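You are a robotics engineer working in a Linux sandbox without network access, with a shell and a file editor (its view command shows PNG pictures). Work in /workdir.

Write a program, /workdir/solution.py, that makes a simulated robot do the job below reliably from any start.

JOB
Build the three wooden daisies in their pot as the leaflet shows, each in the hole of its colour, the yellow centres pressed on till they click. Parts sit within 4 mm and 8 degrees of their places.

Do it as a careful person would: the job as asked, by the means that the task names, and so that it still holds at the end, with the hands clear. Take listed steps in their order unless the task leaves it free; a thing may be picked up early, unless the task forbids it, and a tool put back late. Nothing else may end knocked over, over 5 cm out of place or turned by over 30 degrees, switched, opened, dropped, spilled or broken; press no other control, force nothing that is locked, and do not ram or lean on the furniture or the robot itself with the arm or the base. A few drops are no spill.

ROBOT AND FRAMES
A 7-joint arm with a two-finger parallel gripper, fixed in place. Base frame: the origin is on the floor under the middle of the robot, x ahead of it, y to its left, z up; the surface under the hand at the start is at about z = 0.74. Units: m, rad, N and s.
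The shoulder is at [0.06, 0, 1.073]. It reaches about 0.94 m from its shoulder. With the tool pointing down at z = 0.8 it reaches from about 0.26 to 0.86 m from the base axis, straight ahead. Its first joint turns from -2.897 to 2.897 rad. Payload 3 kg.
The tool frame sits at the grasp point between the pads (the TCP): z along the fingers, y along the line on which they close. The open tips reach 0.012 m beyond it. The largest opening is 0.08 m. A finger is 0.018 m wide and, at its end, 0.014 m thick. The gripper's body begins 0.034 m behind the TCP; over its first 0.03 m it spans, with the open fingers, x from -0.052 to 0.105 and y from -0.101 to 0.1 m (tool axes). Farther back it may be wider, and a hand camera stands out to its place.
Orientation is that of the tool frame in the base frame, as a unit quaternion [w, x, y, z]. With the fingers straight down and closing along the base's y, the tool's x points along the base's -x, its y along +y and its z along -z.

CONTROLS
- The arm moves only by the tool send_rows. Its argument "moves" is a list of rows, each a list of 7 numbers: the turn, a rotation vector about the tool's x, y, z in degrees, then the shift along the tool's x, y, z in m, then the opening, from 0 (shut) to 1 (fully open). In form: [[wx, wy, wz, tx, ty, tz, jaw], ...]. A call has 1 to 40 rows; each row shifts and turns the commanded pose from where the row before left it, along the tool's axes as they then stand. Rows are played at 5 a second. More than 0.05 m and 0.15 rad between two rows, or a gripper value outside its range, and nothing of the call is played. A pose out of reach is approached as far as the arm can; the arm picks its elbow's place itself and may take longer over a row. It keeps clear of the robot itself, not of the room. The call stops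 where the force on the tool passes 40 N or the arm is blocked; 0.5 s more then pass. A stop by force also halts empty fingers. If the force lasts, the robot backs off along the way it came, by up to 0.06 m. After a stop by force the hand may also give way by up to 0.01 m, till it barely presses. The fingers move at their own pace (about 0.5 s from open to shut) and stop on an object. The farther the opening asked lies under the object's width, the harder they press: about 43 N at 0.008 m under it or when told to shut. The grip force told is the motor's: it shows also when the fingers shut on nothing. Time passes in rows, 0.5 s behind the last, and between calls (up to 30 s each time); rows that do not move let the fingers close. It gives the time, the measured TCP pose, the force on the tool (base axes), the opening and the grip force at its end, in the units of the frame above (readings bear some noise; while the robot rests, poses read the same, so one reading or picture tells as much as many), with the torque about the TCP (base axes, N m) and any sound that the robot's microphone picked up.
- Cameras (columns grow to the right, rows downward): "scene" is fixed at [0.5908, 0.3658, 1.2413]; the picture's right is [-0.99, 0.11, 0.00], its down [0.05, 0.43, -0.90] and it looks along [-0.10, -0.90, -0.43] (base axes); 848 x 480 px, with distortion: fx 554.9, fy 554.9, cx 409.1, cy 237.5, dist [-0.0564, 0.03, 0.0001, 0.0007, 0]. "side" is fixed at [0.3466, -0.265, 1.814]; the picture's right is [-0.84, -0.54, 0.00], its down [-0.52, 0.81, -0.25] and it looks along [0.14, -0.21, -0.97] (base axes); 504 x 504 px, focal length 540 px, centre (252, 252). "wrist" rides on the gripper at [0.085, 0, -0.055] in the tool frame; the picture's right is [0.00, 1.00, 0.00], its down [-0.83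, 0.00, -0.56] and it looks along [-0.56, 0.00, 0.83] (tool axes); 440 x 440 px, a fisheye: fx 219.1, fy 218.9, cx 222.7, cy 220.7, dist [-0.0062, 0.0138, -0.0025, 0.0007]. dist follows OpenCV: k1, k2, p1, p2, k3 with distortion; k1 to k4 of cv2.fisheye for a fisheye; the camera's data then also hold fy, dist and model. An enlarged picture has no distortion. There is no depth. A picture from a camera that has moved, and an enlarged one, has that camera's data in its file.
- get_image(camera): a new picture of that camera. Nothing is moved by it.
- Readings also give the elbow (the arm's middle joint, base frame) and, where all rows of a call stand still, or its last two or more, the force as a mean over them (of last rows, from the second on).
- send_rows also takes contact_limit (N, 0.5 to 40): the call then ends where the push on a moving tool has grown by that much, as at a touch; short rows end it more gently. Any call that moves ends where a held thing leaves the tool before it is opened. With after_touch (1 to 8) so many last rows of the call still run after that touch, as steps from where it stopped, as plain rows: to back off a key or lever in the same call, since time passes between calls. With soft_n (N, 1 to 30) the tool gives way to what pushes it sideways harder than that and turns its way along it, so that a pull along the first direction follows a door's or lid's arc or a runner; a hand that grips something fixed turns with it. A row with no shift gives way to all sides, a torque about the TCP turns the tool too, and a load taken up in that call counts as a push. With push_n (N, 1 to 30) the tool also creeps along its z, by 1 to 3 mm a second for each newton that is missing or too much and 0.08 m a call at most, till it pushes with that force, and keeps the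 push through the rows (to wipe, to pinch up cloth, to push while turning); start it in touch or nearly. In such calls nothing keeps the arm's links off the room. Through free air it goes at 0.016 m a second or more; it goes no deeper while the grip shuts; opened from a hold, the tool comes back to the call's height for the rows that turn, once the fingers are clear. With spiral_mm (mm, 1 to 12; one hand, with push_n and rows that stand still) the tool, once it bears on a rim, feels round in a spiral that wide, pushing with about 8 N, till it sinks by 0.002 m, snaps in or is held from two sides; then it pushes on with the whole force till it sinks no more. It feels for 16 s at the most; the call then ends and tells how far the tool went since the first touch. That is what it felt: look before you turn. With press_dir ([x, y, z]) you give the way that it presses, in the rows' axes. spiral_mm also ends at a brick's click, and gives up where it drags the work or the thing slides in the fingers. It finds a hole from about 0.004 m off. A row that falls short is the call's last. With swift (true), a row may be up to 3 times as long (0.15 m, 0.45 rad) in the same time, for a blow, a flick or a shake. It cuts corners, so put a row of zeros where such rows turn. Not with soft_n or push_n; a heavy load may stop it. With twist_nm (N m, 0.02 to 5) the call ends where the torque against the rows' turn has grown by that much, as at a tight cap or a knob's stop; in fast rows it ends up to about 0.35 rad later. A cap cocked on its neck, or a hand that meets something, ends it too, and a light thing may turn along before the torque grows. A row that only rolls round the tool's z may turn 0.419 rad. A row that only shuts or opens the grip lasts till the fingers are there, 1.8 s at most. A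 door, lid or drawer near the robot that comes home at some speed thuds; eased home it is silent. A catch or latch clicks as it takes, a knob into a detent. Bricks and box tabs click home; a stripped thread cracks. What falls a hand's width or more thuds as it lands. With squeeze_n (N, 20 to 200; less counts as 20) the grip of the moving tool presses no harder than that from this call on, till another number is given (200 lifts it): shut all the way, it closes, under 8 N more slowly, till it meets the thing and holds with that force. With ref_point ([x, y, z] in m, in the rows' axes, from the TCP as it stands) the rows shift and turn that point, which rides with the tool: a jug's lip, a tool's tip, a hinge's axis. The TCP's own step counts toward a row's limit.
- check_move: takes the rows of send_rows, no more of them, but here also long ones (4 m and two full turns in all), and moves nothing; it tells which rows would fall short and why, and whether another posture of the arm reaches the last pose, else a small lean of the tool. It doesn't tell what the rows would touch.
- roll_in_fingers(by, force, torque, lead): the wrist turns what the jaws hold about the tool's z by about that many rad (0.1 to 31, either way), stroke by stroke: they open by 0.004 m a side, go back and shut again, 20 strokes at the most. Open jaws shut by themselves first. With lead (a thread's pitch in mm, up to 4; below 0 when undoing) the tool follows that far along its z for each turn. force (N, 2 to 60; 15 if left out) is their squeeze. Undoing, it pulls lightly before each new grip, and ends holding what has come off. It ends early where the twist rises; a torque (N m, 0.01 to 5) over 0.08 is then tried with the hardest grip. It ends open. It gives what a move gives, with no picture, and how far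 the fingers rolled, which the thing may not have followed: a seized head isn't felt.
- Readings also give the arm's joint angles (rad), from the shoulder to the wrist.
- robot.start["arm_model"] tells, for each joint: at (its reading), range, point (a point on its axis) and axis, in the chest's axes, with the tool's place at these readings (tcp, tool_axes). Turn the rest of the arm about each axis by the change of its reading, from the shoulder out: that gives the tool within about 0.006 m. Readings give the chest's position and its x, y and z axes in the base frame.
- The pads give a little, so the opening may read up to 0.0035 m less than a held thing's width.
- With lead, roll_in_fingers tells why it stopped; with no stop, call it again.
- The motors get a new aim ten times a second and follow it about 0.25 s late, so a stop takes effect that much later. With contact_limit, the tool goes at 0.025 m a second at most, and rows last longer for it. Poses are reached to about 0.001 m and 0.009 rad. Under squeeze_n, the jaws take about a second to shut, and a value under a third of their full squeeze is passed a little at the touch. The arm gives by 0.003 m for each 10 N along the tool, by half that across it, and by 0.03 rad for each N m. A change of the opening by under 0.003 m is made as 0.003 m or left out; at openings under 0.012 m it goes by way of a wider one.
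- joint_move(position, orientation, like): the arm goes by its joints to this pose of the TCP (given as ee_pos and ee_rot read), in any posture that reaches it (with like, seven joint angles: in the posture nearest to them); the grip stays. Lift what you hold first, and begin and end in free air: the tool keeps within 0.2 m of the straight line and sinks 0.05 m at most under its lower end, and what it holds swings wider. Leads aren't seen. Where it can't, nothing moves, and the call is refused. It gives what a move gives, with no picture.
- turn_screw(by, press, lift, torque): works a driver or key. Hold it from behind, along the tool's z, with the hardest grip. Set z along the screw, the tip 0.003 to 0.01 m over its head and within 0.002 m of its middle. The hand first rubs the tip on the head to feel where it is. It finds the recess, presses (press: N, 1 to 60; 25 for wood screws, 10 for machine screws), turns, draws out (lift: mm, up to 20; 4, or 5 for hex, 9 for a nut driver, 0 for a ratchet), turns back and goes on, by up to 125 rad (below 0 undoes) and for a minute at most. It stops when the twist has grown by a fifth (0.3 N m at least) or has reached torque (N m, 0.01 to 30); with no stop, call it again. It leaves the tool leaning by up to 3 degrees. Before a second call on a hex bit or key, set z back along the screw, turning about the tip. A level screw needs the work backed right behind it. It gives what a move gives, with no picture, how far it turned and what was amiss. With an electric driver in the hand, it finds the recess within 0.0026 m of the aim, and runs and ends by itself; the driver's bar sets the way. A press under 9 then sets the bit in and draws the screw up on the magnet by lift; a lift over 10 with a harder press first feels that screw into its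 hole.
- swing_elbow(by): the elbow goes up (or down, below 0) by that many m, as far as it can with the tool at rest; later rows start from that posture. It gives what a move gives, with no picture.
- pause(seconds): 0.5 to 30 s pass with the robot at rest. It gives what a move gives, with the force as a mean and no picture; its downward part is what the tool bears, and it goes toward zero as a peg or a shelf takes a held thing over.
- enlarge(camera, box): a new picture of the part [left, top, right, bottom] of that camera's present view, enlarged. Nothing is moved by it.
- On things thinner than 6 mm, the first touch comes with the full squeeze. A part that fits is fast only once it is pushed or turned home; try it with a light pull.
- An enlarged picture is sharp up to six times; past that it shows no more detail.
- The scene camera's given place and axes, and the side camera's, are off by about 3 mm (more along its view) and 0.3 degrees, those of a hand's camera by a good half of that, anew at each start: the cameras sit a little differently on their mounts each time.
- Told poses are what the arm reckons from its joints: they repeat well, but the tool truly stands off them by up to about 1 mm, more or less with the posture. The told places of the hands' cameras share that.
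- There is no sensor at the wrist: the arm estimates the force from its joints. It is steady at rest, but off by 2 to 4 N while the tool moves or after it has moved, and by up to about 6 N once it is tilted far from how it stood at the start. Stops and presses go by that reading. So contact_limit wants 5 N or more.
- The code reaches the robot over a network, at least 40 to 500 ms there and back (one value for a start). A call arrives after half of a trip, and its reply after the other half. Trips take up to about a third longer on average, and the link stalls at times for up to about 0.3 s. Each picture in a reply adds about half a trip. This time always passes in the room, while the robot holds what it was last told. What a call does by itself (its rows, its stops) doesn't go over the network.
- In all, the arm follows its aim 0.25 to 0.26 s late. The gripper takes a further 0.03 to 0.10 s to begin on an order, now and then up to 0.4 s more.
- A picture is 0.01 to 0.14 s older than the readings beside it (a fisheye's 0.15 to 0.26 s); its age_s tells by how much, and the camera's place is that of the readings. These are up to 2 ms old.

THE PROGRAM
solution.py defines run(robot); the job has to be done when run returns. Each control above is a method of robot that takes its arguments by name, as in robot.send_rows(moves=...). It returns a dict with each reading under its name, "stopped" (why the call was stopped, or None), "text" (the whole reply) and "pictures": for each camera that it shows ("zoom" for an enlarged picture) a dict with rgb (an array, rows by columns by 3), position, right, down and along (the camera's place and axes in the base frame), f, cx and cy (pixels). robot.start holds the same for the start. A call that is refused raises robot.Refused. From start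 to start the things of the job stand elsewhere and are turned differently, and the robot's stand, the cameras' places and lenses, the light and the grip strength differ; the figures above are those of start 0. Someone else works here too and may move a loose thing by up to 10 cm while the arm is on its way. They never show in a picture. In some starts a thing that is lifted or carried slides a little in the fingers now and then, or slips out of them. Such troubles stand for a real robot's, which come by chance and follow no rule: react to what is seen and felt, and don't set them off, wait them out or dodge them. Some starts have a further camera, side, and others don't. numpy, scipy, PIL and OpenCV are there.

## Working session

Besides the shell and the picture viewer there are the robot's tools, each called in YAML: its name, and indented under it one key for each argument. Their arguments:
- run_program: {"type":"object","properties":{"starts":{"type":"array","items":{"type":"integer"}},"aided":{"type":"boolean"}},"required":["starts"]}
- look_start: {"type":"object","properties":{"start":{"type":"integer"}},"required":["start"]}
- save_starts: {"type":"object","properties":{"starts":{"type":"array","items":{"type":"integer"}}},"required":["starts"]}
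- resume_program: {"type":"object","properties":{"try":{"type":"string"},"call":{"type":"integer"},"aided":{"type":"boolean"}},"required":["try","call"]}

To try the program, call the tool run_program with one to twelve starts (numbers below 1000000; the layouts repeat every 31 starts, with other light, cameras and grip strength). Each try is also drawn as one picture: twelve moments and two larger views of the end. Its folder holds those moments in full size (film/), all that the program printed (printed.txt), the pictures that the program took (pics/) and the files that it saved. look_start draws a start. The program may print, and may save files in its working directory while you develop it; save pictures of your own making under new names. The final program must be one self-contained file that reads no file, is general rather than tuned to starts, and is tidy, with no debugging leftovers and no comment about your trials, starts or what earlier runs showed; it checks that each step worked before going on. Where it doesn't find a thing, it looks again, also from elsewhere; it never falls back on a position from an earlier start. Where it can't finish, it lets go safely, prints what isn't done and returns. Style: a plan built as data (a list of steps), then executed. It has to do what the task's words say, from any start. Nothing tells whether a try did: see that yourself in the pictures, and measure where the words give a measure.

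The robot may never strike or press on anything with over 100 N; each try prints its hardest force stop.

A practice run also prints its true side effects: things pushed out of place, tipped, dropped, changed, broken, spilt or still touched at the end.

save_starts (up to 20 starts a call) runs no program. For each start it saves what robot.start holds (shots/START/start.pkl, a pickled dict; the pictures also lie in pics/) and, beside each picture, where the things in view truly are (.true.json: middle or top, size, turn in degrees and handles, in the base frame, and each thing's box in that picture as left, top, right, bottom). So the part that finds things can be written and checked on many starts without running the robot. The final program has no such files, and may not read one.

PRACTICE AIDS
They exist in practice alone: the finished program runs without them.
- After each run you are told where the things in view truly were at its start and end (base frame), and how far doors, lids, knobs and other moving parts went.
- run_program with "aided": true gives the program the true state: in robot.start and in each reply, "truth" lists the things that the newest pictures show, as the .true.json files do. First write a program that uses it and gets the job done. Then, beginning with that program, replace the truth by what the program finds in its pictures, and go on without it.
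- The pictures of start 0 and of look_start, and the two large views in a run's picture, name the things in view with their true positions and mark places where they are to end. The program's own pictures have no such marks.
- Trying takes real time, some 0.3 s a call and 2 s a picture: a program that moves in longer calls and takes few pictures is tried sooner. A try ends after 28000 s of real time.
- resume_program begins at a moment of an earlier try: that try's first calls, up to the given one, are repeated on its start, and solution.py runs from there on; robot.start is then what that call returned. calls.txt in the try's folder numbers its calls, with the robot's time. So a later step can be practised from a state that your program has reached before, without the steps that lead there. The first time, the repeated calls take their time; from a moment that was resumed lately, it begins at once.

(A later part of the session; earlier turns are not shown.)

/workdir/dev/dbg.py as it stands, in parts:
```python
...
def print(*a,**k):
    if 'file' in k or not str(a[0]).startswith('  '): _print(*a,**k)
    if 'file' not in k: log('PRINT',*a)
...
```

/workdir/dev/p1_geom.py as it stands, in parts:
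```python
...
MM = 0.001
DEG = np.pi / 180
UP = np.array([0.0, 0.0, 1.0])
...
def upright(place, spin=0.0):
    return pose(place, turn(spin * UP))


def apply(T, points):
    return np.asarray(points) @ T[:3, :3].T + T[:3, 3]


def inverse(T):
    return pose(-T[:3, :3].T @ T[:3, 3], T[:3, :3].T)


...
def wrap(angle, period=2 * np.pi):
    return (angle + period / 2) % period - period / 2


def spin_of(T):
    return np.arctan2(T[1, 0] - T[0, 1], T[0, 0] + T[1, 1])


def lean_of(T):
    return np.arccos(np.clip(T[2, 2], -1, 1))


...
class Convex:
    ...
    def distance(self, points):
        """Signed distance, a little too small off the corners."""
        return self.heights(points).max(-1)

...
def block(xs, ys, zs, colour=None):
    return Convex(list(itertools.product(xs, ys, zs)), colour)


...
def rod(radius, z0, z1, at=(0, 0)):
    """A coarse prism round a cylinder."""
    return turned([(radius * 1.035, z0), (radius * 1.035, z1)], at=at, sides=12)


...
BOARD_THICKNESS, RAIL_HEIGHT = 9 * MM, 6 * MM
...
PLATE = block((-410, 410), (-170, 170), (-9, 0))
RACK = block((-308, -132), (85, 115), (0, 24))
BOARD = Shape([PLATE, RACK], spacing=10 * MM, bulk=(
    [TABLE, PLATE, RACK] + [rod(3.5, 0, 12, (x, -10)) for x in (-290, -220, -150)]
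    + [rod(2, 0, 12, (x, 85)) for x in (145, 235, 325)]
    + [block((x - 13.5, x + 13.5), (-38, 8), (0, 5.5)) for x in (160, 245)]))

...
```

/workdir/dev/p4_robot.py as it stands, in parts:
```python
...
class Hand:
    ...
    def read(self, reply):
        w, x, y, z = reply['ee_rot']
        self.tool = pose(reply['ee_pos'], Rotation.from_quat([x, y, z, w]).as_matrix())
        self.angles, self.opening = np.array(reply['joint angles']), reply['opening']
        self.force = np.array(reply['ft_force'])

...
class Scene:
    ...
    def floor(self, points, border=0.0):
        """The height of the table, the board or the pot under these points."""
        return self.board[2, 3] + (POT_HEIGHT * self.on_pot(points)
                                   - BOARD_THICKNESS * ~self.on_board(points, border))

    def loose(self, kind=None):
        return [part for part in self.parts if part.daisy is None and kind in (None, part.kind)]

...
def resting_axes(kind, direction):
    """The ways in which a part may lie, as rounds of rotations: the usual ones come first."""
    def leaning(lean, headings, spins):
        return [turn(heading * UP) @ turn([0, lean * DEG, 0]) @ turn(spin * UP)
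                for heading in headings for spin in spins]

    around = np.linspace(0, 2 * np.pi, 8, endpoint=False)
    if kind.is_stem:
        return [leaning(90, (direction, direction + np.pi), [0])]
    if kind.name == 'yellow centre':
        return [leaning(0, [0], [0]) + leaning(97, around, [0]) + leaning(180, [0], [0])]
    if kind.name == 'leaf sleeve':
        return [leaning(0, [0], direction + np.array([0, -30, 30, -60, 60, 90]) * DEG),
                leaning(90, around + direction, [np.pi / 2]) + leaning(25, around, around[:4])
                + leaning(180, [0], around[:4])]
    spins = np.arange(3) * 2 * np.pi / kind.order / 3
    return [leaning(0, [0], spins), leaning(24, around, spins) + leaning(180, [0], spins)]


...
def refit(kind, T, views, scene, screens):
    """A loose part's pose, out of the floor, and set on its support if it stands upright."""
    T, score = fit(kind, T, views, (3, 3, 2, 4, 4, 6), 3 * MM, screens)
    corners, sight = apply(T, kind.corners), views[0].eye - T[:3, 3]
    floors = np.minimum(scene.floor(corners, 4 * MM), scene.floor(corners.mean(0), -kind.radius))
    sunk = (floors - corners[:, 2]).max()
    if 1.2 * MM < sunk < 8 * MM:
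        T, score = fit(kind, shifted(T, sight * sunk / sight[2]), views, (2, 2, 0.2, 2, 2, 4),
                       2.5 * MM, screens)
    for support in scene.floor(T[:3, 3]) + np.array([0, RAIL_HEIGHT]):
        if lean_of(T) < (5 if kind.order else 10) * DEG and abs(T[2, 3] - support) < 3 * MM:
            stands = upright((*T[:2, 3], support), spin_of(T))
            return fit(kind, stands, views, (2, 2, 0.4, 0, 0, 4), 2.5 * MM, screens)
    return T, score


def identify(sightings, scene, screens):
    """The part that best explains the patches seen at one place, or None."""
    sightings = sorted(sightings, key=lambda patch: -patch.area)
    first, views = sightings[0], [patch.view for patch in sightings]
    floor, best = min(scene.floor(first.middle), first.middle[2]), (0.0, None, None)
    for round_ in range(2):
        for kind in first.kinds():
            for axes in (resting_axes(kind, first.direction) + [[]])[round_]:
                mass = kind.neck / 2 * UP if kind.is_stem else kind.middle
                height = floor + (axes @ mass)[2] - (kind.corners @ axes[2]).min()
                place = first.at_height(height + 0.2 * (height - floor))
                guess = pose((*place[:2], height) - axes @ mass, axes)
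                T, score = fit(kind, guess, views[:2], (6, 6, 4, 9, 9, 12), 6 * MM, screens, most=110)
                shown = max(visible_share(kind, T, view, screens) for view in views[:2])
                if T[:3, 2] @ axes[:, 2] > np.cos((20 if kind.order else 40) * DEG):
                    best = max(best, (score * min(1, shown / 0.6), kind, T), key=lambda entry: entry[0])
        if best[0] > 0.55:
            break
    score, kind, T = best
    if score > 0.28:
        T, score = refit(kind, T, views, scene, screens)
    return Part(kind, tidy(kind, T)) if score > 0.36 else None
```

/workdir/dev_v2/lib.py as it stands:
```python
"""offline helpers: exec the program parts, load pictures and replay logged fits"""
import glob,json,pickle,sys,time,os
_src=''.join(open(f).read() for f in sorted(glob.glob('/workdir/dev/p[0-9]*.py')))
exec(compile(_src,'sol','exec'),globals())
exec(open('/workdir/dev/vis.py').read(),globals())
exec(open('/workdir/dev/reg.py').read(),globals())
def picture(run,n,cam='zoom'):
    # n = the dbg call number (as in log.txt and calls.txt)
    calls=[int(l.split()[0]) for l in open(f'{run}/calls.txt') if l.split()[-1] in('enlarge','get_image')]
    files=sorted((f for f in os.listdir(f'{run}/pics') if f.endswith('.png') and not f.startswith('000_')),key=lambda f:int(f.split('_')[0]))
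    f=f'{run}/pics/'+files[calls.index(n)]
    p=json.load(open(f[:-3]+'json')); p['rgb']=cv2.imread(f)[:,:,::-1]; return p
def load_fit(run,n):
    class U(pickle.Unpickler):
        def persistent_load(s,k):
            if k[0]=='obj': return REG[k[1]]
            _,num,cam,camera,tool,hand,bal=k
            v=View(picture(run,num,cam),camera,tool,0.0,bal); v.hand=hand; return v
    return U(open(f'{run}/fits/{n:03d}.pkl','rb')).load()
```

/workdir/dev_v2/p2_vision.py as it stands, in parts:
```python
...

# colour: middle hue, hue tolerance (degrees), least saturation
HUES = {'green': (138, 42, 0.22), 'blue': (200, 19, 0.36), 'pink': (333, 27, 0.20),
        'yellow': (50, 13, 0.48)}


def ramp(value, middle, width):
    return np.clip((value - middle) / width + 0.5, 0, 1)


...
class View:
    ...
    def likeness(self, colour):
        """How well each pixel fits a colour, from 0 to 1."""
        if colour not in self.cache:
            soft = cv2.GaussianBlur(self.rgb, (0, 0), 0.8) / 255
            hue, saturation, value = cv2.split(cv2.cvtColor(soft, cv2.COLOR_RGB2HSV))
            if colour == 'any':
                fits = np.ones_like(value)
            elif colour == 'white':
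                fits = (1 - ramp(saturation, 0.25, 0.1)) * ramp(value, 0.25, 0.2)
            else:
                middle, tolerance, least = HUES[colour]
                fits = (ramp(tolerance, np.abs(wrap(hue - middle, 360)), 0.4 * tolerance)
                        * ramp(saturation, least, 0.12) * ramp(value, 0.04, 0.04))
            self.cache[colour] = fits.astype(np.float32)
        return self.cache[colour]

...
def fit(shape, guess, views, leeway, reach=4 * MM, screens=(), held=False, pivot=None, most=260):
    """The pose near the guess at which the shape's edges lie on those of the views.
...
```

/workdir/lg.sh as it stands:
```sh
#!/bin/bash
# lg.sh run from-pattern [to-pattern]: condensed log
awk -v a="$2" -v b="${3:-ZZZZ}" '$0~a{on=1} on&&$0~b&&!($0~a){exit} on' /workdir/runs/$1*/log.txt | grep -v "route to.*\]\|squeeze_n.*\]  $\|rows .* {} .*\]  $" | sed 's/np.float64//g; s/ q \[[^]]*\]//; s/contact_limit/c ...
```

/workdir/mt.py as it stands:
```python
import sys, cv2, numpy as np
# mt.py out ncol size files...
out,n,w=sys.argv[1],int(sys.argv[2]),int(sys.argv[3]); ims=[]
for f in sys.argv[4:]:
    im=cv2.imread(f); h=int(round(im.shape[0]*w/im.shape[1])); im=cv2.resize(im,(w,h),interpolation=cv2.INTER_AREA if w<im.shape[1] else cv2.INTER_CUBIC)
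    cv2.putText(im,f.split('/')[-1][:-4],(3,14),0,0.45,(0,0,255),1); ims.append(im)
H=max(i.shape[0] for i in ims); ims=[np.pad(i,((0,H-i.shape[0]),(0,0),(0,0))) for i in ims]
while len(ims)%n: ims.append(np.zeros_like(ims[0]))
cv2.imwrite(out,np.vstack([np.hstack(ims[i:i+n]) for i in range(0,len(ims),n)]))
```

View /tmp/a.png

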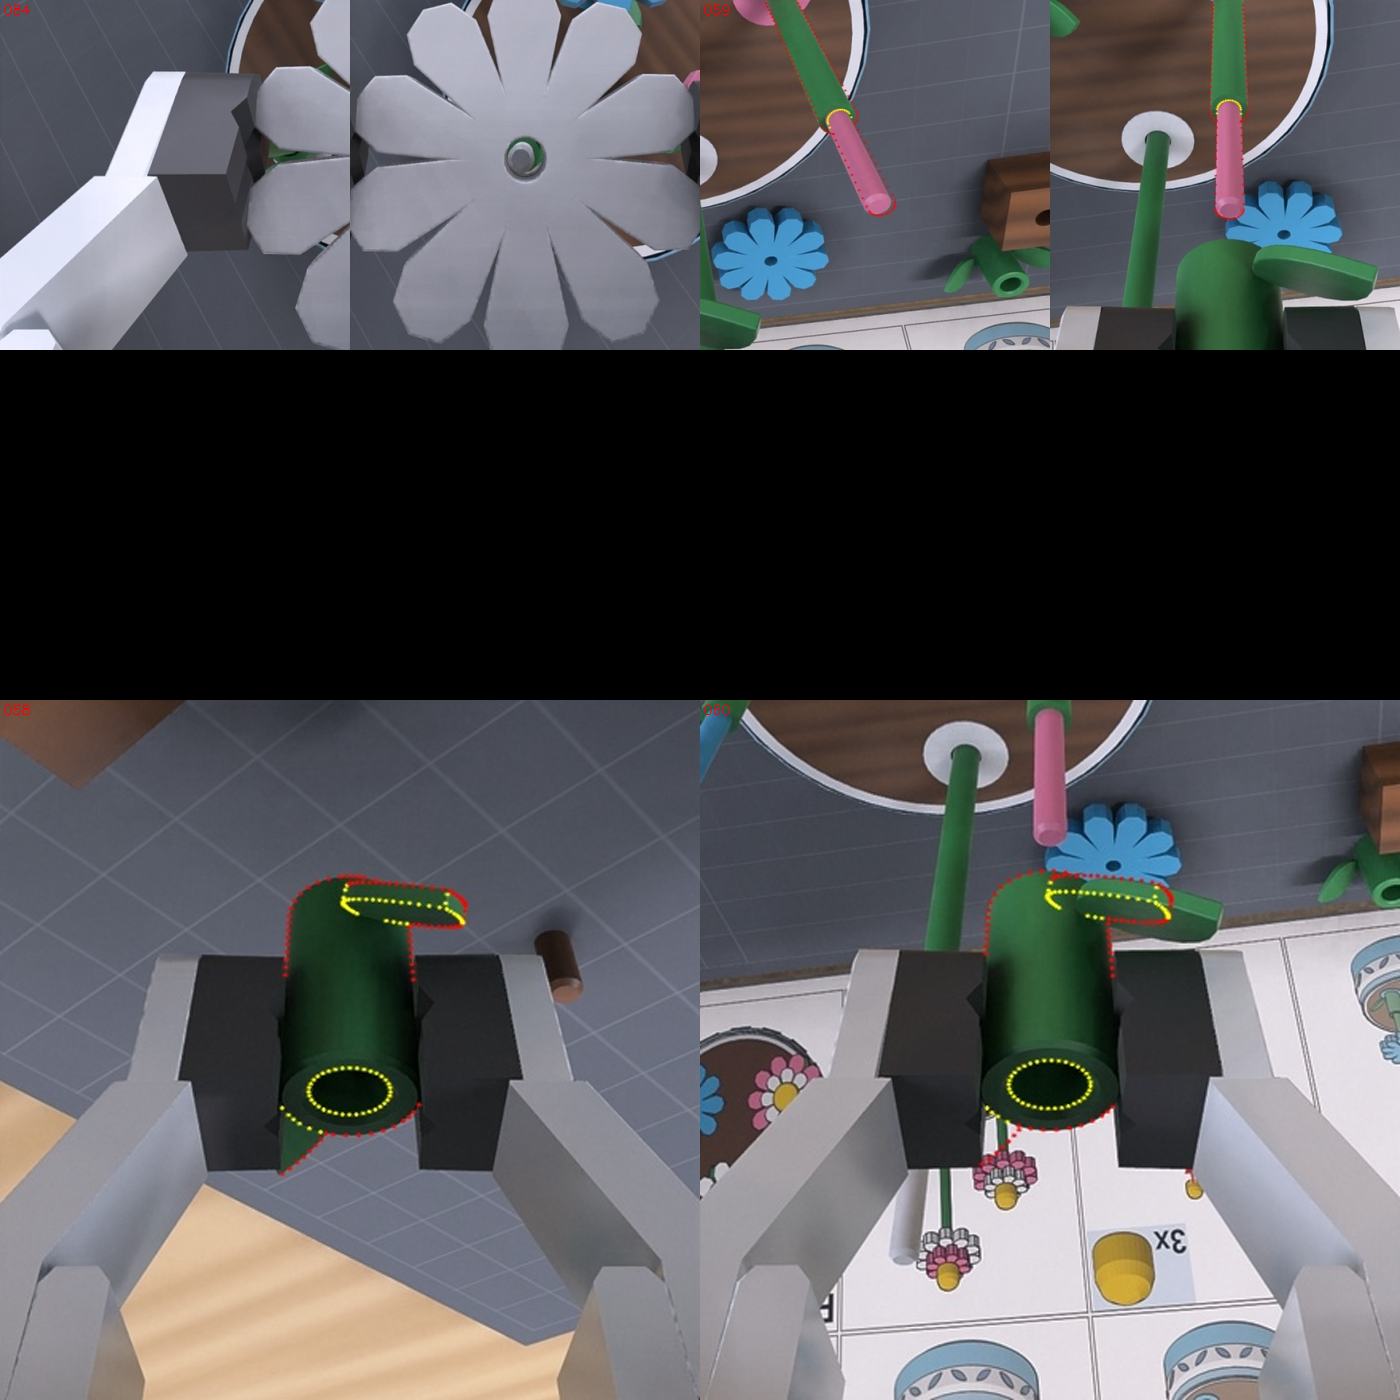

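```bash
cd /workdir && W=230 ./lg.sh 017_start16 "STEP mount the large pink" "STEP mount the large white" | head -40; awk '/STEP mount the large pink/{on=1} /STEP mount the large white/{exit} on' runs/017_start16/log.txt | grep "route\|rows" | cut -c1-220 | head -12; grep -h "off plumb\|swing" runs/017*/log.txt | cut -c1-150
```

```text
[ 654 c282] === STEP mount the large pink bloom of the pink daisy
[ 656 c282] choices large pink bloom [272.91 169.2 6.51] 4 [(1.5, 22, 0), (2.1, 22, 0), (2.5, 30, 0), (3.1, 30, 0)] 1.5s
[ 661 c285] fit#69 refit large pink bloom n=1 score 0.62 [ 869.8 -252.6 748.8] lean 0.2 spin 7.3 moved [-0.18 -0.31 0.85] [ 0.17 -0.12 0.13] err [ 0.75 -0.59 -0.21] (yaw 115.0 tilt 0)
[ 661 c285] fit#70 refit large pink bloom n=1 score 0.62 [ 869.7 -252.6 748.8] lean 0.0 spin 7.3 moved [-0.02 -0.05 0.35] [ 0. -0. -0.1] err [ 0.74 -0.62 -0.22] (yaw 115.0 tilt 0)
[ 667 c287] rows 6 {'cl': 6} -> [ 869.1 -252.3 769.8] F [2.0, -0.4, -1.0] open 0.0624 0.1 
[ 667 c288] rows 1 {'cl': 6} -> [ 869. -253.3 765.9] F [2.2, -0.4, -1.2] open 0.0624 0.1 
[ 668 c289] PRINT mount the large pink bloom of the pink daisy: the fingers did not close on the large pink bloom
[ 679 c297] fit#71 refit large pink bloom n=2 score 0.67 [ 823.6 -183.5 749.8] lean 0.1 spin 10.8 moved [-0.01 -0. 0.01] [-0.01 0.05 -0.01] err [-0.39 -0.5 0.75] (yaw 119.0 tilt 0)
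[ 679 c297] fit#72 refit large pink bloom n=2 score 0.67 [ 823.6 -183.5 749.7] lean 0.0 spin 10.8 moved [0.04 0. 1.23] [ 0. 0. -0.01] err [-0.36 -0.5 0.66] (yaw 119.0 tilt 0)
[ 679 c297] identify pink 2 at [205.18 123.95 8. ] area 2426 len 57 -> large pink bloom 0.6s
[ 681 c297] choices large pink bloom [204.13 122.92 8.23] 4 [(0.6, 0, 0), (0.6, 0, 0), (0.7, 0, 0), (0.7, 7, 0)] 1.4s
[ 686 c300] fit#73 refit large pink bloom n=1 score 0.72 [ 823.9 -183.5 748.5] lean 0.2 spin 10.9 moved [ 0.26 0.04 -1.13] [ 0.23 -0.1 0.06] err [-0.1 -0.49 -0.46] (yaw 119.0 tilt 0)
[ 686 c300] fit#74 refit large pink bloom n=1 score 0.71 [ 823.9 -183.5 748.6] lean 0.0 spin 10.8 moved [-0.03 -0.07 0.13] [ 0. -0. -0.05] err [-0.13 -0.53 -0.44] (yaw 119.0 tilt 0)
[ 688 c302] rows 6 {'cl': 6} -> [ 824.2 -183.5 766.9] F [1.8, 0.8, -0.8] open 0.0616 0.1 
[ 689 c303] rows 2 {'cl': 6} -> [ 824.1 -183.3 761.8] F [2.1, 0.6, -0.7] open 0.0616 0.1 
[ 698 c306] fit#75 measure_hold large pink bloom held n=1 score 0.52 [ 0.38 -0.09 13.12] moved [-0.04 -0.08 -0.12] [0.09 0.16 0.05] err [ 0.63 -1.15 0.05] (yaw 119.0 tilt 0)
[ 716 c310] fit#76 measure_daisy pink stem n=2 score 0.42 [659.3 55.6 781.1] lean 0.2 spin -89.3 moved [-0.59 0.62 0. ] [-0.14 0.17 -0. ] err [-0.54 -0.58 0.1 ] (yaw -104.0 tilt 0)
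[ 718 c311] fit#77 measure_hold large pink bloom held n=1 score 0.55 [ 0.28 -0.03 13.19] moved [-0.1 0.06 0.07] [0.05 0.12 0.18] err [ 0.33 -0.59 -0.53] (yaw 162.0 tilt 0)
[ 721 c312] rows 3 {'cl': 6} -> [659.5 56.4 926.9] F [1.2, 0.8, -1.1] open 0.0505 38.5 
[ 738 c321] rows 4 {'cl': 6} -> [659.3 55.4 919.5] F [1.1, 0.3, -0.5] open 0.0505 39.2 
[ 738 c321] PRINT nudge [0. 0.] reached -4.8
[ 745 c322] rows 10 {'cl': 6} -> [660. 55.6 892.6] F [1.0, 0.3, 1.0] open 0.0505 38.7 
[ 745 c322] PRINT reached -0.7 of 0.0
[ 752 c325] fit#78 find_on_seat large pink bloom n=1 score 0.60 [660.1 55.2 879.5] lean 0.4 spin -90.0 moved [ 0.23 0.2 -0.59] [-0.29 0.27 -0.12] err [ 0.14 -0.84 -0.49] (yaw 162.0 tilt 0)
[  657 c283]     rows 1 {'squeeze_n': 36} -> [660.6 -14.4 904.5] F [1.6, 0.9, -1.4] open 0.0624 0.0 q [-0.21  0.33  0.16  2.15  0.58  0.53 -1.5 ]  
[  657 c283]   route to [ 869.2 -252.4  795.1] head 7 tilt 23 roll -0 [1, 34, 0] [915, 915, 882, 858, 824, 804] 0.1s
[  660 c284]     rows 16 {} -> [ 869.9 -250.4  794.9] F [1.3, 0.3, -1.2] open 0.0624 0.0 q [-0.23  1.26 -0.18  0.87  0.49  0.7  -0.71]  
[  667 c287]     rows 6 {'contact_limit': 6} -> [ 869.1 -252.3  769.8] F [2.0, -0.4, -1.0] open 0.0624 0.1 q [-0.24  1.33 -0.17  0.81  0.49  0.69 -0.7 ]  
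[  667 c288]     rows 1 {'contact_limit': 6} -> [ 869.  -253.3  765.9] F [2.2, -0.4, -1.2] open 0.0624 0.1 q [-0.24  1.35 -0.17  0.79  0.48  0.69 -0.71]  
[  668 c289]     rows 1 {'squeeze_n': 36} -> [ 868.7 -253.5  766.2] F [2.6, -0.4, -1.3] open 0.0 30.6 q [-0.24  1.34 -0.16  0.8   0.49  0.69 -0.71]  
[  670 c290]     rows 1 {'squeeze_n': 36} -> [ 868.7 -253.4  766.2] F [2.7, -0.4, -1.3] open 0.0119 0.0 q [-0.24  1.34 -0.16  0.8   0.49  0.69 -0.71]  
[  671 c291]     rows 4 {} -> [ 868.3 -253.7  795.9] F [2.0, -0.4, -2.6] open 0.0119 0.0 q [-0.24  1.25 -0.17  0.88  0.49  0.69 -0.72]  
[  671 c291]   route to [ 827.7 -201.3  916.2] head -52 tilt -0 roll 0 [0, 24, 0] [801, 831, 861, 891] 0.1s
[  673 c292]     rows 10 {} -> [ 828.1 -198.9  915.7] F [1.8, 0.6, -0.2] open 0.0119 0.1 q [-0.03  1.09 -0.47  0.83  0.43  1.3   0.51]  
[  675 c294]   route to [ 805.2 -272.8  916.2] head 17 tilt -0 roll 0 [0, 26, 0] [916, 916, 916, 916, 916] 0.1s
[  677 c295]     rows 11 {} -> [ 805.5 -271.   916.6] F [1.9, -0.2, -0.7] open 0.0119 0.2 q [-0.18  1.07 -0.36  0.83  0.33  1.28 -0.76]  
[  529 c218]     swing [ 468.3 -466.9  910.5] q [-1.22  0.53  0.36  1.77  0.01  1.06 -2.37] None
[  746 c329]     swing [ 484.9 -531.2  953.9] q [-1.33  0.48  0.38  1.85  0.62  0.7  -1.62] None
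[ 1155 c500] PRINT   off plumb blue [-0.23  1.26  0.  ]
[ 1156 c500] PRINT   off plumb pink [1.52 0.43 0.  ]
[ 1156 c500] PRINT   off plumb white [ 0.84 -0.59  0.  ]
[  691 c355]     swing [659.7 104.2 937.6] q [-0.28  0.37  0.48  1.98 -0.23  0.83 -1.63] None
[  838 c422]     swing [659.6  34.8 925.1] q [-0.37  0.37  0.45  2.01 -0.21  0.8  -2.94] None
[ 1009 c505] PRINT   off plumb blue [-0.28  0.05  0.  ]
[ 1010 c505] PRINT   off plumb pink [ 0.14 -0.24  0.  ]
[ 1010 c505] PRINT   off plumb white [-0.78  0.14  0.  ]
[  164 c54]     swing [ 694.3 -232.5 1013. ] q [-0.11  0.66 -0.35  1.25  0.2   1.53 -0.1 ] None
[ 1241 c511] PRINT   off plumb blue [-0.21  0.04  0.  ]
[ 1241 c511] PRINT   off plumb pink [0.01 0.17 0.  ]
[ 1242 c511] PRINT   off plumb white [ 0.2  -0.39  0.  ]
[ 1079 c453]     swing [480.4 337.1 814.3] q [ 0.26  0.48  0.38  2.17 -0.03  0.63 -2.17] None
[ 1156 c488] PRINT   off plumb blue [-1.05 -0.12  0.  ]
[ 1156 c488] PRINT   off plumb pink [0.09 0.09 0.  ]
[ 1157 c488] PRINT   off plumb white [ 0.41 -0.04  0.  ]
[  500 c255]     swing [ 610.9 -115.   904.6] q [-0.78  0.29  0.52  2.26  0.46  0.54 -1.62] None
[  767 c393]     swing [ 610.3 -114.7  925.2] q [-0.72  0.27  0.53  2.17 -0.2   0.74 -3.21] None
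[  835 c427]     swing [610.  -45.3 952. ] q [-0.61  0.19  0.54  2.19 -0.14  0.79 -1.03] None
[  933 c478] PRINT   off plumb blue [0.06 0.28 0.  ]
[  933 c478] PRINT   off plumb pink [-0.24  0.65  0.  ]
[  933 c478] PRINT   off plumb white [0.48 0.28 0.  ]
[  729 c341]     swing [ 524.6 -172.   828.8] q [-0.31  0.55 -0.21  1.98  0.6   1.29  0.36] None
[ 1011 c471]     swing [609.1 -64.9 925.7] q [-0.66  0.25  0.55  2.2  -0.18  0.73 -3.13] None
[ 1165 c550] PRINT   off plumb blue [-0.79  0.18  0.  ]
[ 1165 c550] PRINT   off plumb pink [-0.19  0.49  0.  ]
[ 1165 c550] PRINT   off plumb white [0.75 0.22 0.  ]
[  724 c371]     swing [659.8 -44.9 927.4] q [-0.52  0.54  0.42  1.72  0.11  1.23 -2.38] None
[ 1128 c543] PRINT   off plumb blue [-0.78  0.35  0.  ]
[ 1128 c543] PRINT   off plumb pink [0.27 0.63 0.  ]
[ 1128 c543] PRINT   off plumb white [0.64 0.2  0.  ]
[  601 c295]     swing [609.3 -46.1 922.9] q [-0.6   0.33  0.48  2.06  0.05  0.97 -2.34] None
```

```bash
cd /workdir && for r in runs/017*; do echo $r; grep -h "contact_limit': \(19\|25\|31\)" $r/log.txt | sed 's/ q \[[^]]*\]//; s/contact_limit/cl/; s/  */ /g' | cut -c1-175; done
```

```text
runs/017_start0
[ 986 c432] rows 5 {'cl': 19} -> [ 419.1 -511.5 900.6] F [0.5, 0.8, 4.6] open 0.0 32.2 stopped in row 5: the force on the tool changed by as much as was asked; the commanded p
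[ 1067 c463] rows 5 {'cl': 19} -> [ 468.4 -462.2 928.6] F [1.6, -0.1, 1.8] open 0.0 31.8 stopped in row 5: the force on the tool changed by as much as was asked; the commanded
[ 1139 c490] rows 5 {'cl': 19} -> [ 485.9 -528.9 957.7] F [1.3, 0.3, 18.8] open 0.0 32.1 snap
runs/017_start1
[ 824 c419] rows 5 {'cl': 19} -> [660. 34.5 901.4] F [-0.4, -1.0, 3.6] open 0.0 18.4 stopped in row 5: the force on the tool changed by as much as was asked; the commanded pos
[ 895 c447] rows 5 {'cl': 19} -> [658.9 104.9 929.6] F [-0.9, 1.2, 5.3] open 0.0 18.6 stopped in row 5: the force on the tool changed by as much as was asked; the commanded po
[ 997 c495] rows 5 {'cl': 19} -> [719.6 70.3 959.7] F [0.2, 0.1, 2.8] open 0.0 19.8 stopped in row 5: the force on the tool changed by as much as was asked; the commanded pose
runs/017_start16
[ 1047 c439] rows 5 {'cl': 19} -> [660.5 -14.6 901.6] F [1.3, 0.3, 3.0] open 0.0 30.6 stopped in row 5: the force on the tool changed by as much as was asked; the commanded po
[ 1133 c466] rows 5 {'cl': 19} -> [659.7 53.7 929.4] F [0.8, 0.9, 3.0] open 0.0 26.5 stopped in row 5: the force on the tool changed by as much as was asked; the commanded pos
[ 1224 c501] rows 5 {'cl': 19} -> [719.9 19.8 959.5] F [3.2, -0.4, 3.4] open 0.0 26.6 stopped in row 5: the force on the tool changed by as much as was asked; the commanded po
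runs/017_start19
[ 965 c403] rows 5 {'cl': 19} -> [658.9 34.6 901.3] F [1.1, -2.3, 2.7] open 0.0 0.1 stopped in row 5: the force on the tool changed by as much as was asked; the commanded pose
[ 1059 c445] rows 5 {'cl': 19} -> [659.7 105.7 929.4] F [3.2, 0.1, 1.8] open 0.0 0.1 stopped in row 5: the force on the tool changed by as much as was asked; the commanded pos
[ 1140 c478] rows 5 {'cl': 19} -> [719.1 70.5 959.2] F [1.0, -1.2, 2.5] open 0.0 31.0 stopped in row 5: the force on the tool changed by as much as was asked; the commanded po
runs/017_start2
[ 755 c390] rows 5 {'cl': 19} -> [ 611.1 -115.2 900.8] F [-0.6, 0.5, 3.1] open 0.0 27.9 stopped in row 5: the force on the tool changed by as much as was asked; the commanded 
[ 827 c424] rows 5 {'cl': 19} -> [610.6 -45. 928.4] F [0.4, -0.1, 4.5] open 0.0 25.7 stopped in row 5: the force on the tool changed by as much as was asked; the commanded pos
[ 919 c468] rows 5 {'cl': 19} -> [668.8 -80.9 958.7] F [0.1, -1.4, 2.8] open 0.0 27.9 stopped in row 5: the force on the tool changed by as much as was asked; the commanded po
runs/017_start6
[ 994 c468] rows 5 {'cl': 19} -> [609.2 -65.4 901. ] F [0.0, 0.6, 3.3] open 0.0 27.5 stopped in row 5: the force on the tool changed by as much as was asked; the commanded pos
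[ 1078 c506] rows 5 {'cl': 19} -> [608.3 5. 929. ] F [0.3, 0.5, 4.2] open 0.0 28.3 stopped in row 5: the force on the tool changed by as much as was asked; the commanded pose 
[ 1152 c540] rows 5 {'cl': 19} -> [668.4 -30.1 958.9] F [-0.2, 0.7, 4.3] open 0.0 28.5 stopped in row 5: the force on the tool changed by as much as was asked; the commanded p
runs/017_start7
[ 967 c472] rows 5 {'cl': 19} -> [ 659.4 -114. 901.4] F [-0.3, -0.4, 3.5] open 0.0 22.6 stopped in row 5: the force on the tool changed by as much as was asked; the commanded 
[ 1053 c506] rows 5 {'cl': 19} -> [659.6 -44.7 929.3] F [-0.5, -0.8, 1.8] open 0.0 19.7 stopped in row 5: the force on the tool changed by as much as was asked; the commanded 
[ 1114 c533] rows 5 {'cl': 19} -> [718.5 -79.3 959.4] F [-2.9, 0.7, 2.8] open 0.0 22.4 stopped in row 5: the force on the tool changed by as much as was asked; the commanded p
runs/017_start9
```

```bash
cd /workdir && cp -r dev dev_v3 && python3 - <<'EOF'
import re
def sub(f,a,b,n=1):
    s=open(f).read(); assert s.count(a)==n,(f,a,s.count(a)); open(f,'w').write(s.replace(a,b))
f='dev/p2_vision.py'
sub(f,"""# colour: middle hue, hue tolerance (degrees), least saturation
HUES = {'green': (138, 42, 0.22), 'blue': (200, 19, 0.36), 'pink': (333, 27, 0.20),
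        'yellow': (50, 13, 0.48)}
""","""# Middle hue, hue tolerance (degrees) and least saturation: in plain light, then in glare.
HUES = {'green': [(138, 42, 0.22)], 'blue': [(200, 19, 0.36), (187, 17, 0.25)],
        'pink': [(333, 27, 0.20), (307, 21, 0.11)], 'yellow': [(50, 13, 0.48), (56, 12, 0.38)]}
""")
sub(f,"""                fits = (1 - ramp(saturation, 0.25, 0.1)) * ramp(value, 0.25, 0.2)
            else:
                middle, tolerance, least = HUES[colour]
                fits = (ramp(tolerance, np.abs(wrap(hue - middle, 360)), 0.4 * tolerance)
                        * ramp(saturation, least, 0.12) * ramp(value, 0.04, 0.04))
""","""                fits = ((1 - ramp(saturation, 0.25, 0.1)) * ramp(value, 0.25, 0.2)
                        * (1 - self.likeness('pink')))
            else:
                fits = ramp(value, 0.04, 0.04) * np.max(
                    [ramp(tolerance, np.abs(wrap(hue - middle, 360)), 0.4 * tolerance)
                     * ramp(saturation, least, 0.5 * min(least, 0.24))
                     for middle, tolerance, least in HUES[colour]], 0)
""")
f='dev/p1_geom.py'
sub(f,"""RACK = block((-308, -132), (85, 115), (0, 24))
""","""RACK = block((-308, -132), (85, 115), (0, 24))
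RAILS = [block((x - 13.5, x + 13.5), (-38, 8), (0, 5.5)) for x in (160, 245)]
""")
sub(f,"""    + [rod(2, 0, 12, (x, 85)) for x in (145, 235, 325)]
    + [block((x - 13.5, x + 13.5), (-38, 8), (0, 5.5)) for x in (160, 245)]))""","""    + [rod(2, 0, 12, (x, 85)) for x in (145, 235, 325)] + RAILS))""")
f='dev/p4_robot.py'
sub(f,"""    def loose(self, kind=None):""","""    def support(self, point):
        \"\"\"The height of what a part stands on at this point.\"\"\"
        spot = apply(inverse(self.board), point) * [1, 1, 0] + 3 * MM * UP
        return self.floor(point) + RAIL_HEIGHT * any(rails.distance(spot) < 0 for rails in RAILS)

    def loose(self, kind=None):""")
sub(f,"""    return [leaning(0, [0], spins), leaning(24, around, spins) + leaning(180, [0], spins)]
""","""    overturned = leaning(180, [0], spins) if kind.name.startswith('large') else []
    return [leaning(0, [0], spins), leaning(24, around, spins) + overturned]
""")
sub(f,"""    for support in scene.floor(T[:3, 3]) + np.array([0, RAIL_HEIGHT]):
        if lean_of(T) < (5 if kind.order else 10) * DEG and abs(T[2, 3] - support) < 3 * MM:
            stands = upright((*T[:2, 3], support), spin_of(T))
            return fit(kind, stands, views, (2, 2, 0.4, 0, 0, 4), 2.5 * MM, screens)
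    return T, score
""","""    over = T[2, 3] - scene.support(T[:3, 3])
    if lean_of(T) < (5 if kind.order else 10) * DEG and abs(over) < 3.5 * MM:
        stands = upright(T[:3, 3] - sight * over / sight[2], spin_of(T))
        return fit(kind, stands, views, (2, 2, 0.4, 0, 0, 4), 2.5 * MM, screens)
    return T, score
""")
sub(f,"""    floor, best = min(scene.floor(first.middle), first.middle[2]), (0.0, None, None)""","""    floor, best = min(scene.support(first.middle), first.middle[2]), (0.0, None, None)""")
EOF
cat > /tmp/t.py <<'EOF'
exec(open('/workdir/dev/lib.py').read())
import collections
for run in sys.argv[1:]:
    ch=collections.defaultdict(list)
    for f in sorted(glob.glob(run+'/fits/*.pkl'))[:112]:
        n=int(f[-7:-4]); d=load_fit(run,n)
        if d['who'] not in ('refit','survey','measure_pot','find_pot'): continue
        T,s=fit(d['shape'],d['guess'],d['views'],d['leeway'],d['reach'],d['screens'],d['held'],d['pivot'])
        ch[getattr(d['shape'],'colour','pot')].append((d['score'],s,np.linalg.norm(T[:3,3]-d['result'][:3,3])*1000))
    print(run,{c:(np.mean(v,0).round(2).tolist(),np.min(v,0).round(2).tolist()[:2]) for c,v in ch.items()})
EOF
python3 /tmp/t.py runs/017_start9 runs/017_start0 runs/017_start2 runs/017_start7
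```

```text
runs/017_start9 {'pot': ([0.72, 0.72, 0.0], [0.61, 0.61]), 'blue': ([0.69, 0.69, 0.0], [0.47, 0.47]), 'pink': ([0.37, 0.65, 0.29], [0.29, 0.42]), 'white': ([0.76, 0.76, 0.0], [0.58, 0.58]), 'green': ([0.61, 0.61, 0.0], [0.47, 0.47]), 'yellow': ([0.68, 0.7, 0.03], [0.51, 0.53])}
runs/017_start0 {'pot': ([0.66, 0.66, 0.0], [0.54, 0.54]), 'blue': ([0.64, 0.64, 0.0], [0.46, 0.46]), 'pink': ([0.66, 0.64, 0.04], [0.5, 0.47]), 'white': ([0.6, 0.6, 0.0], [0.41, 0.41]), 'green': ([0.45, 0.45, 0.0], [0.33, 0.33]), 'yellow': ([0.52, 0.52, 0.0], [0.25, 0.25])}
runs/017_start2 {'pot': ([0.73, 0.73, 0.0], [0.62, 0.62]), 'pink': ([0.7, 0.68, 0.07], [0.56, 0.53]), 'blue': ([0.65, 0.65, 0.0], [0.55, 0.55]), 'white': ([0.73, 0.73, 0.0], [0.62, 0.62]), 'green': ([0.56, 0.56, 0.0], [0.42, 0.42]), 'yellow': ([0.64, 0.65, 0.05], [0.39, 0.44])}
runs/017_start7 {'pot': ([0.73, 0.73, 0.0], [0.61, 0.61]), 'blue': ([0.68, 0.68, 0.0], [0.45, 0.45]), 'pink': ([0.64, 0.63, 0.01], [0.52, 0.5]), 'green': ([0.53, 0.53, 0.0], [0.35, 0.35]), 'white': ([0.75, 0.75, 0.0], [0.57, 0.57]), 'yellow': ([0.64, 0.65, 0.01], [0.56, 0.56])}
```

```bash
cd /workdir && grep -H "fit#" runs/017*/log.txt | awk '{for(i=1;i<=NF;i++) if($i=="score" && $(i+1)<0.43) print}' | grep -v "start9.*small pink" | sed 's/runs.017_//; s/log.txt:\[[^]]*\]//; s/moved.*err/err/; s/  */ /g' | cut -c1-190
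```

```text
start0/ fit#12 refit leaf sleeve n=2 score 0.33 [ 622.2 -451.5 748.9] lean 4.6 spin 67.2 err [-1.51 1.26 -0.13] (true yaw 70.0 tilt 0)
start0/ fit#13 refit leaf sleeve n=2 score 0.35 [ 621.5 -451.3 749.3] lean 0.0 spin 69.3 err [-1.49 0.74 0.28] (true yaw 70.0 tilt 0)
start0/ fit#15 refit leaf sleeve n=2 score 0.42 [ 806.8 -347.4 745.6] lean 0.7 spin -147.4 err [-0.4 -0.45 -3.35] (true yaw -148.0 tilt 0)
start0/ fit#16 refit leaf sleeve n=2 score 0.36 [ 804.3 -346.7 748.6] lean 0.7 spin -148.3 err [-2.65 0.42 -0.4 ] (true yaw -148.0 tilt 0)
start0/ fit#17 refit leaf sleeve n=2 score 0.36 [ 804.7 -346.7 748.2] lean 0.0 spin -148.0 err [-2.3 0.35 -0.8 ] (true yaw -148.0 tilt 0)
start0/ fit#20 refit leaf sleeve n=2 score 0.33 [ 559.5 -439.2 748.3] lean 2.7 spin 80.1 err [-1.02 1.19 -0.75] (true yaw 81.0 tilt 0)
start0/ fit#21 refit leaf sleeve n=2 score 0.37 [ 558.9 -439. 749. ] lean 0.0 spin 80.3 err [-1.12 0.95 -0.03] (true yaw 81.0 tilt 0)
start0/ fit#26 refit yellow centre n=2 score 0.25 [ 554.8 -282.5 756.7] lean 69.3 spin -154.6 err [-3.69 -2.19 3.32] (true yaw -135.0 tilt 0)
start0/ fit#79 measure_daisy blue stem n=2 score 0.42 [ 419.2 -512.4 780.7] lean 0.5 spin -135.0 err [-1. 0.23 -0.31] (true yaw -151.0 tilt 0)
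start0/ fit#89 refit large white bloom n=1 score 0.41 [ 323.1 -825.4 748.2] lean 0.7 spin 3.0 err [-1.87 2.5 -0.76] (true yaw -176.0 tilt 0)
start0/ fit#91 measure_hold large white bloom held n=1 score 0.30 [ 6.97 -0.03 14.99] err [-1.11 0.41 -1.27] (true yaw -177.0 tilt 0)
start0/ fit#93 measure_hold large white bloom held n=1 score 0.34 [ 8.09 -0.08 15.31] err [-0.73 -0.15 -1.81] (true yaw -99.0 tilt 0)
start1/ fit#70 measure_daisy blue stem n=2 score 0.40 [659.3 34.4 781.9] lean 0.1 spin -90.2 err [-0.67 -0.62 0.85] (true yaw -105.0 tilt 0)
start16/ fit#76 measure_daisy pink stem n=2 score 0.42 [659.3 55.6 781.1] lean 0.2 spin -89.3 err [-0.54 -0.58 0.1 ] (true yaw -104.0 tilt 0)
start2/ fit#12 refit leaf sleeve n=3 score 0.42 [745.3 -42.7 747.7] lean 0.4 spin 61.3 err [ 0.35 0.4 -1.28] (true yaw 61.0 tilt 0)
start2/ fit#24 refit yellow centre n=1 score 0.42 [336.4 105.6 735.8] lean 2.4 spin -4.4 err [-1.34 0.56 -3.67] (true yaw -17.0 tilt 0)
start2/ fit#25 refit yellow centre n=1 score 0.39 [338. 106.2 739.2] lean 2.5 spin -4.6 err [ 0.35 1.17 -0.33] (true yaw -17.0 tilt 0)
start2/ fit#26 refit yellow centre n=1 score 0.40 [338.1 106.1 738.8] lean 0.0 spin -4.0 err [ 0.11 1.1 -0.74] (true yaw -17.0 tilt 0)
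start2/ fit#105 measure_hold yellow centre held n=1 score 0.35 [-10.45 0.05 10.75] err [-0.07 0.2 0.21] (true yaw 73.0 tilt 111)
start6/ fit#84 measure_daisy white stem n=2 score 0.00 [669.3 -29.9 780.6] lean 0.0 spin -89.9 err [-0.71 0.06 -0.43] (true yaw -105.0 tilt 0)
start6/ fit#85 measure_daisy white stem n=2 score 0.00 [669.3 -29.9 780.6] lean 0.0 spin -89.9 err [-0.71 0.06 -0.43] (true yaw -105.0 tilt 0)
start6/ fit#86 measure_daisy white stem n=2 score 0.00 [669.3 -29.9 780.6] lean 0.0 spin -89.9 err [-0.71 0.06 -0.43] (true yaw -105.0 tilt 0)
start7/ fit#10 refit leaf sleeve n=3 score 0.35 [ 845.8 -104.2 749.5] lean 0.9 spin 102.8 err [-1.37 0.91 0.48] (true yaw -76.0 tilt 0)
start7/ fit#11 refit leaf sleeve n=3 score 0.35 [ 845.7 -104. 749.3] lean 0.0 spin 103.2 err [-1.29 0.97 0.3 ] (true yaw -76.0 tilt 0)
start7/ fit#20 refit leaf sleeve n=2 score 0.42 [750.5 86. 749.1] lean 0.1 spin -149.2 err [-0.5 0.97 0.07] (true yaw 31.0 tilt 0)
start7/ fit#21 refit leaf sleeve n=2 score 0.42 [750.6 86.1 748.7] lean 0.0 spin -149.2 err [-0.37 1.11 -0.27] (true yaw 31.0 tilt 0)
start9/ fit#8 refit large pink bloom n=2 score 0.42 [ 742. -479.5 747.9] lean 0.2 spin 22.9 err [ 0.03 1.51 -1.12] (true yaw 23.0 tilt 0)
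start9/ fit#78 measure_daisy pink stem n=2 score 0.40 [609.2 -45.2 779.7] lean 0.4 spin -90.2 err [-0.46 0.11 -1.29] (true yaw -75.0 tilt 0)
```

```bash
cd /workdir && python3 mt.py /tmp/a.png 2 800 runs/017_start0/fits/{013,017,091,093}.jpg
```

```text
(no output)
```

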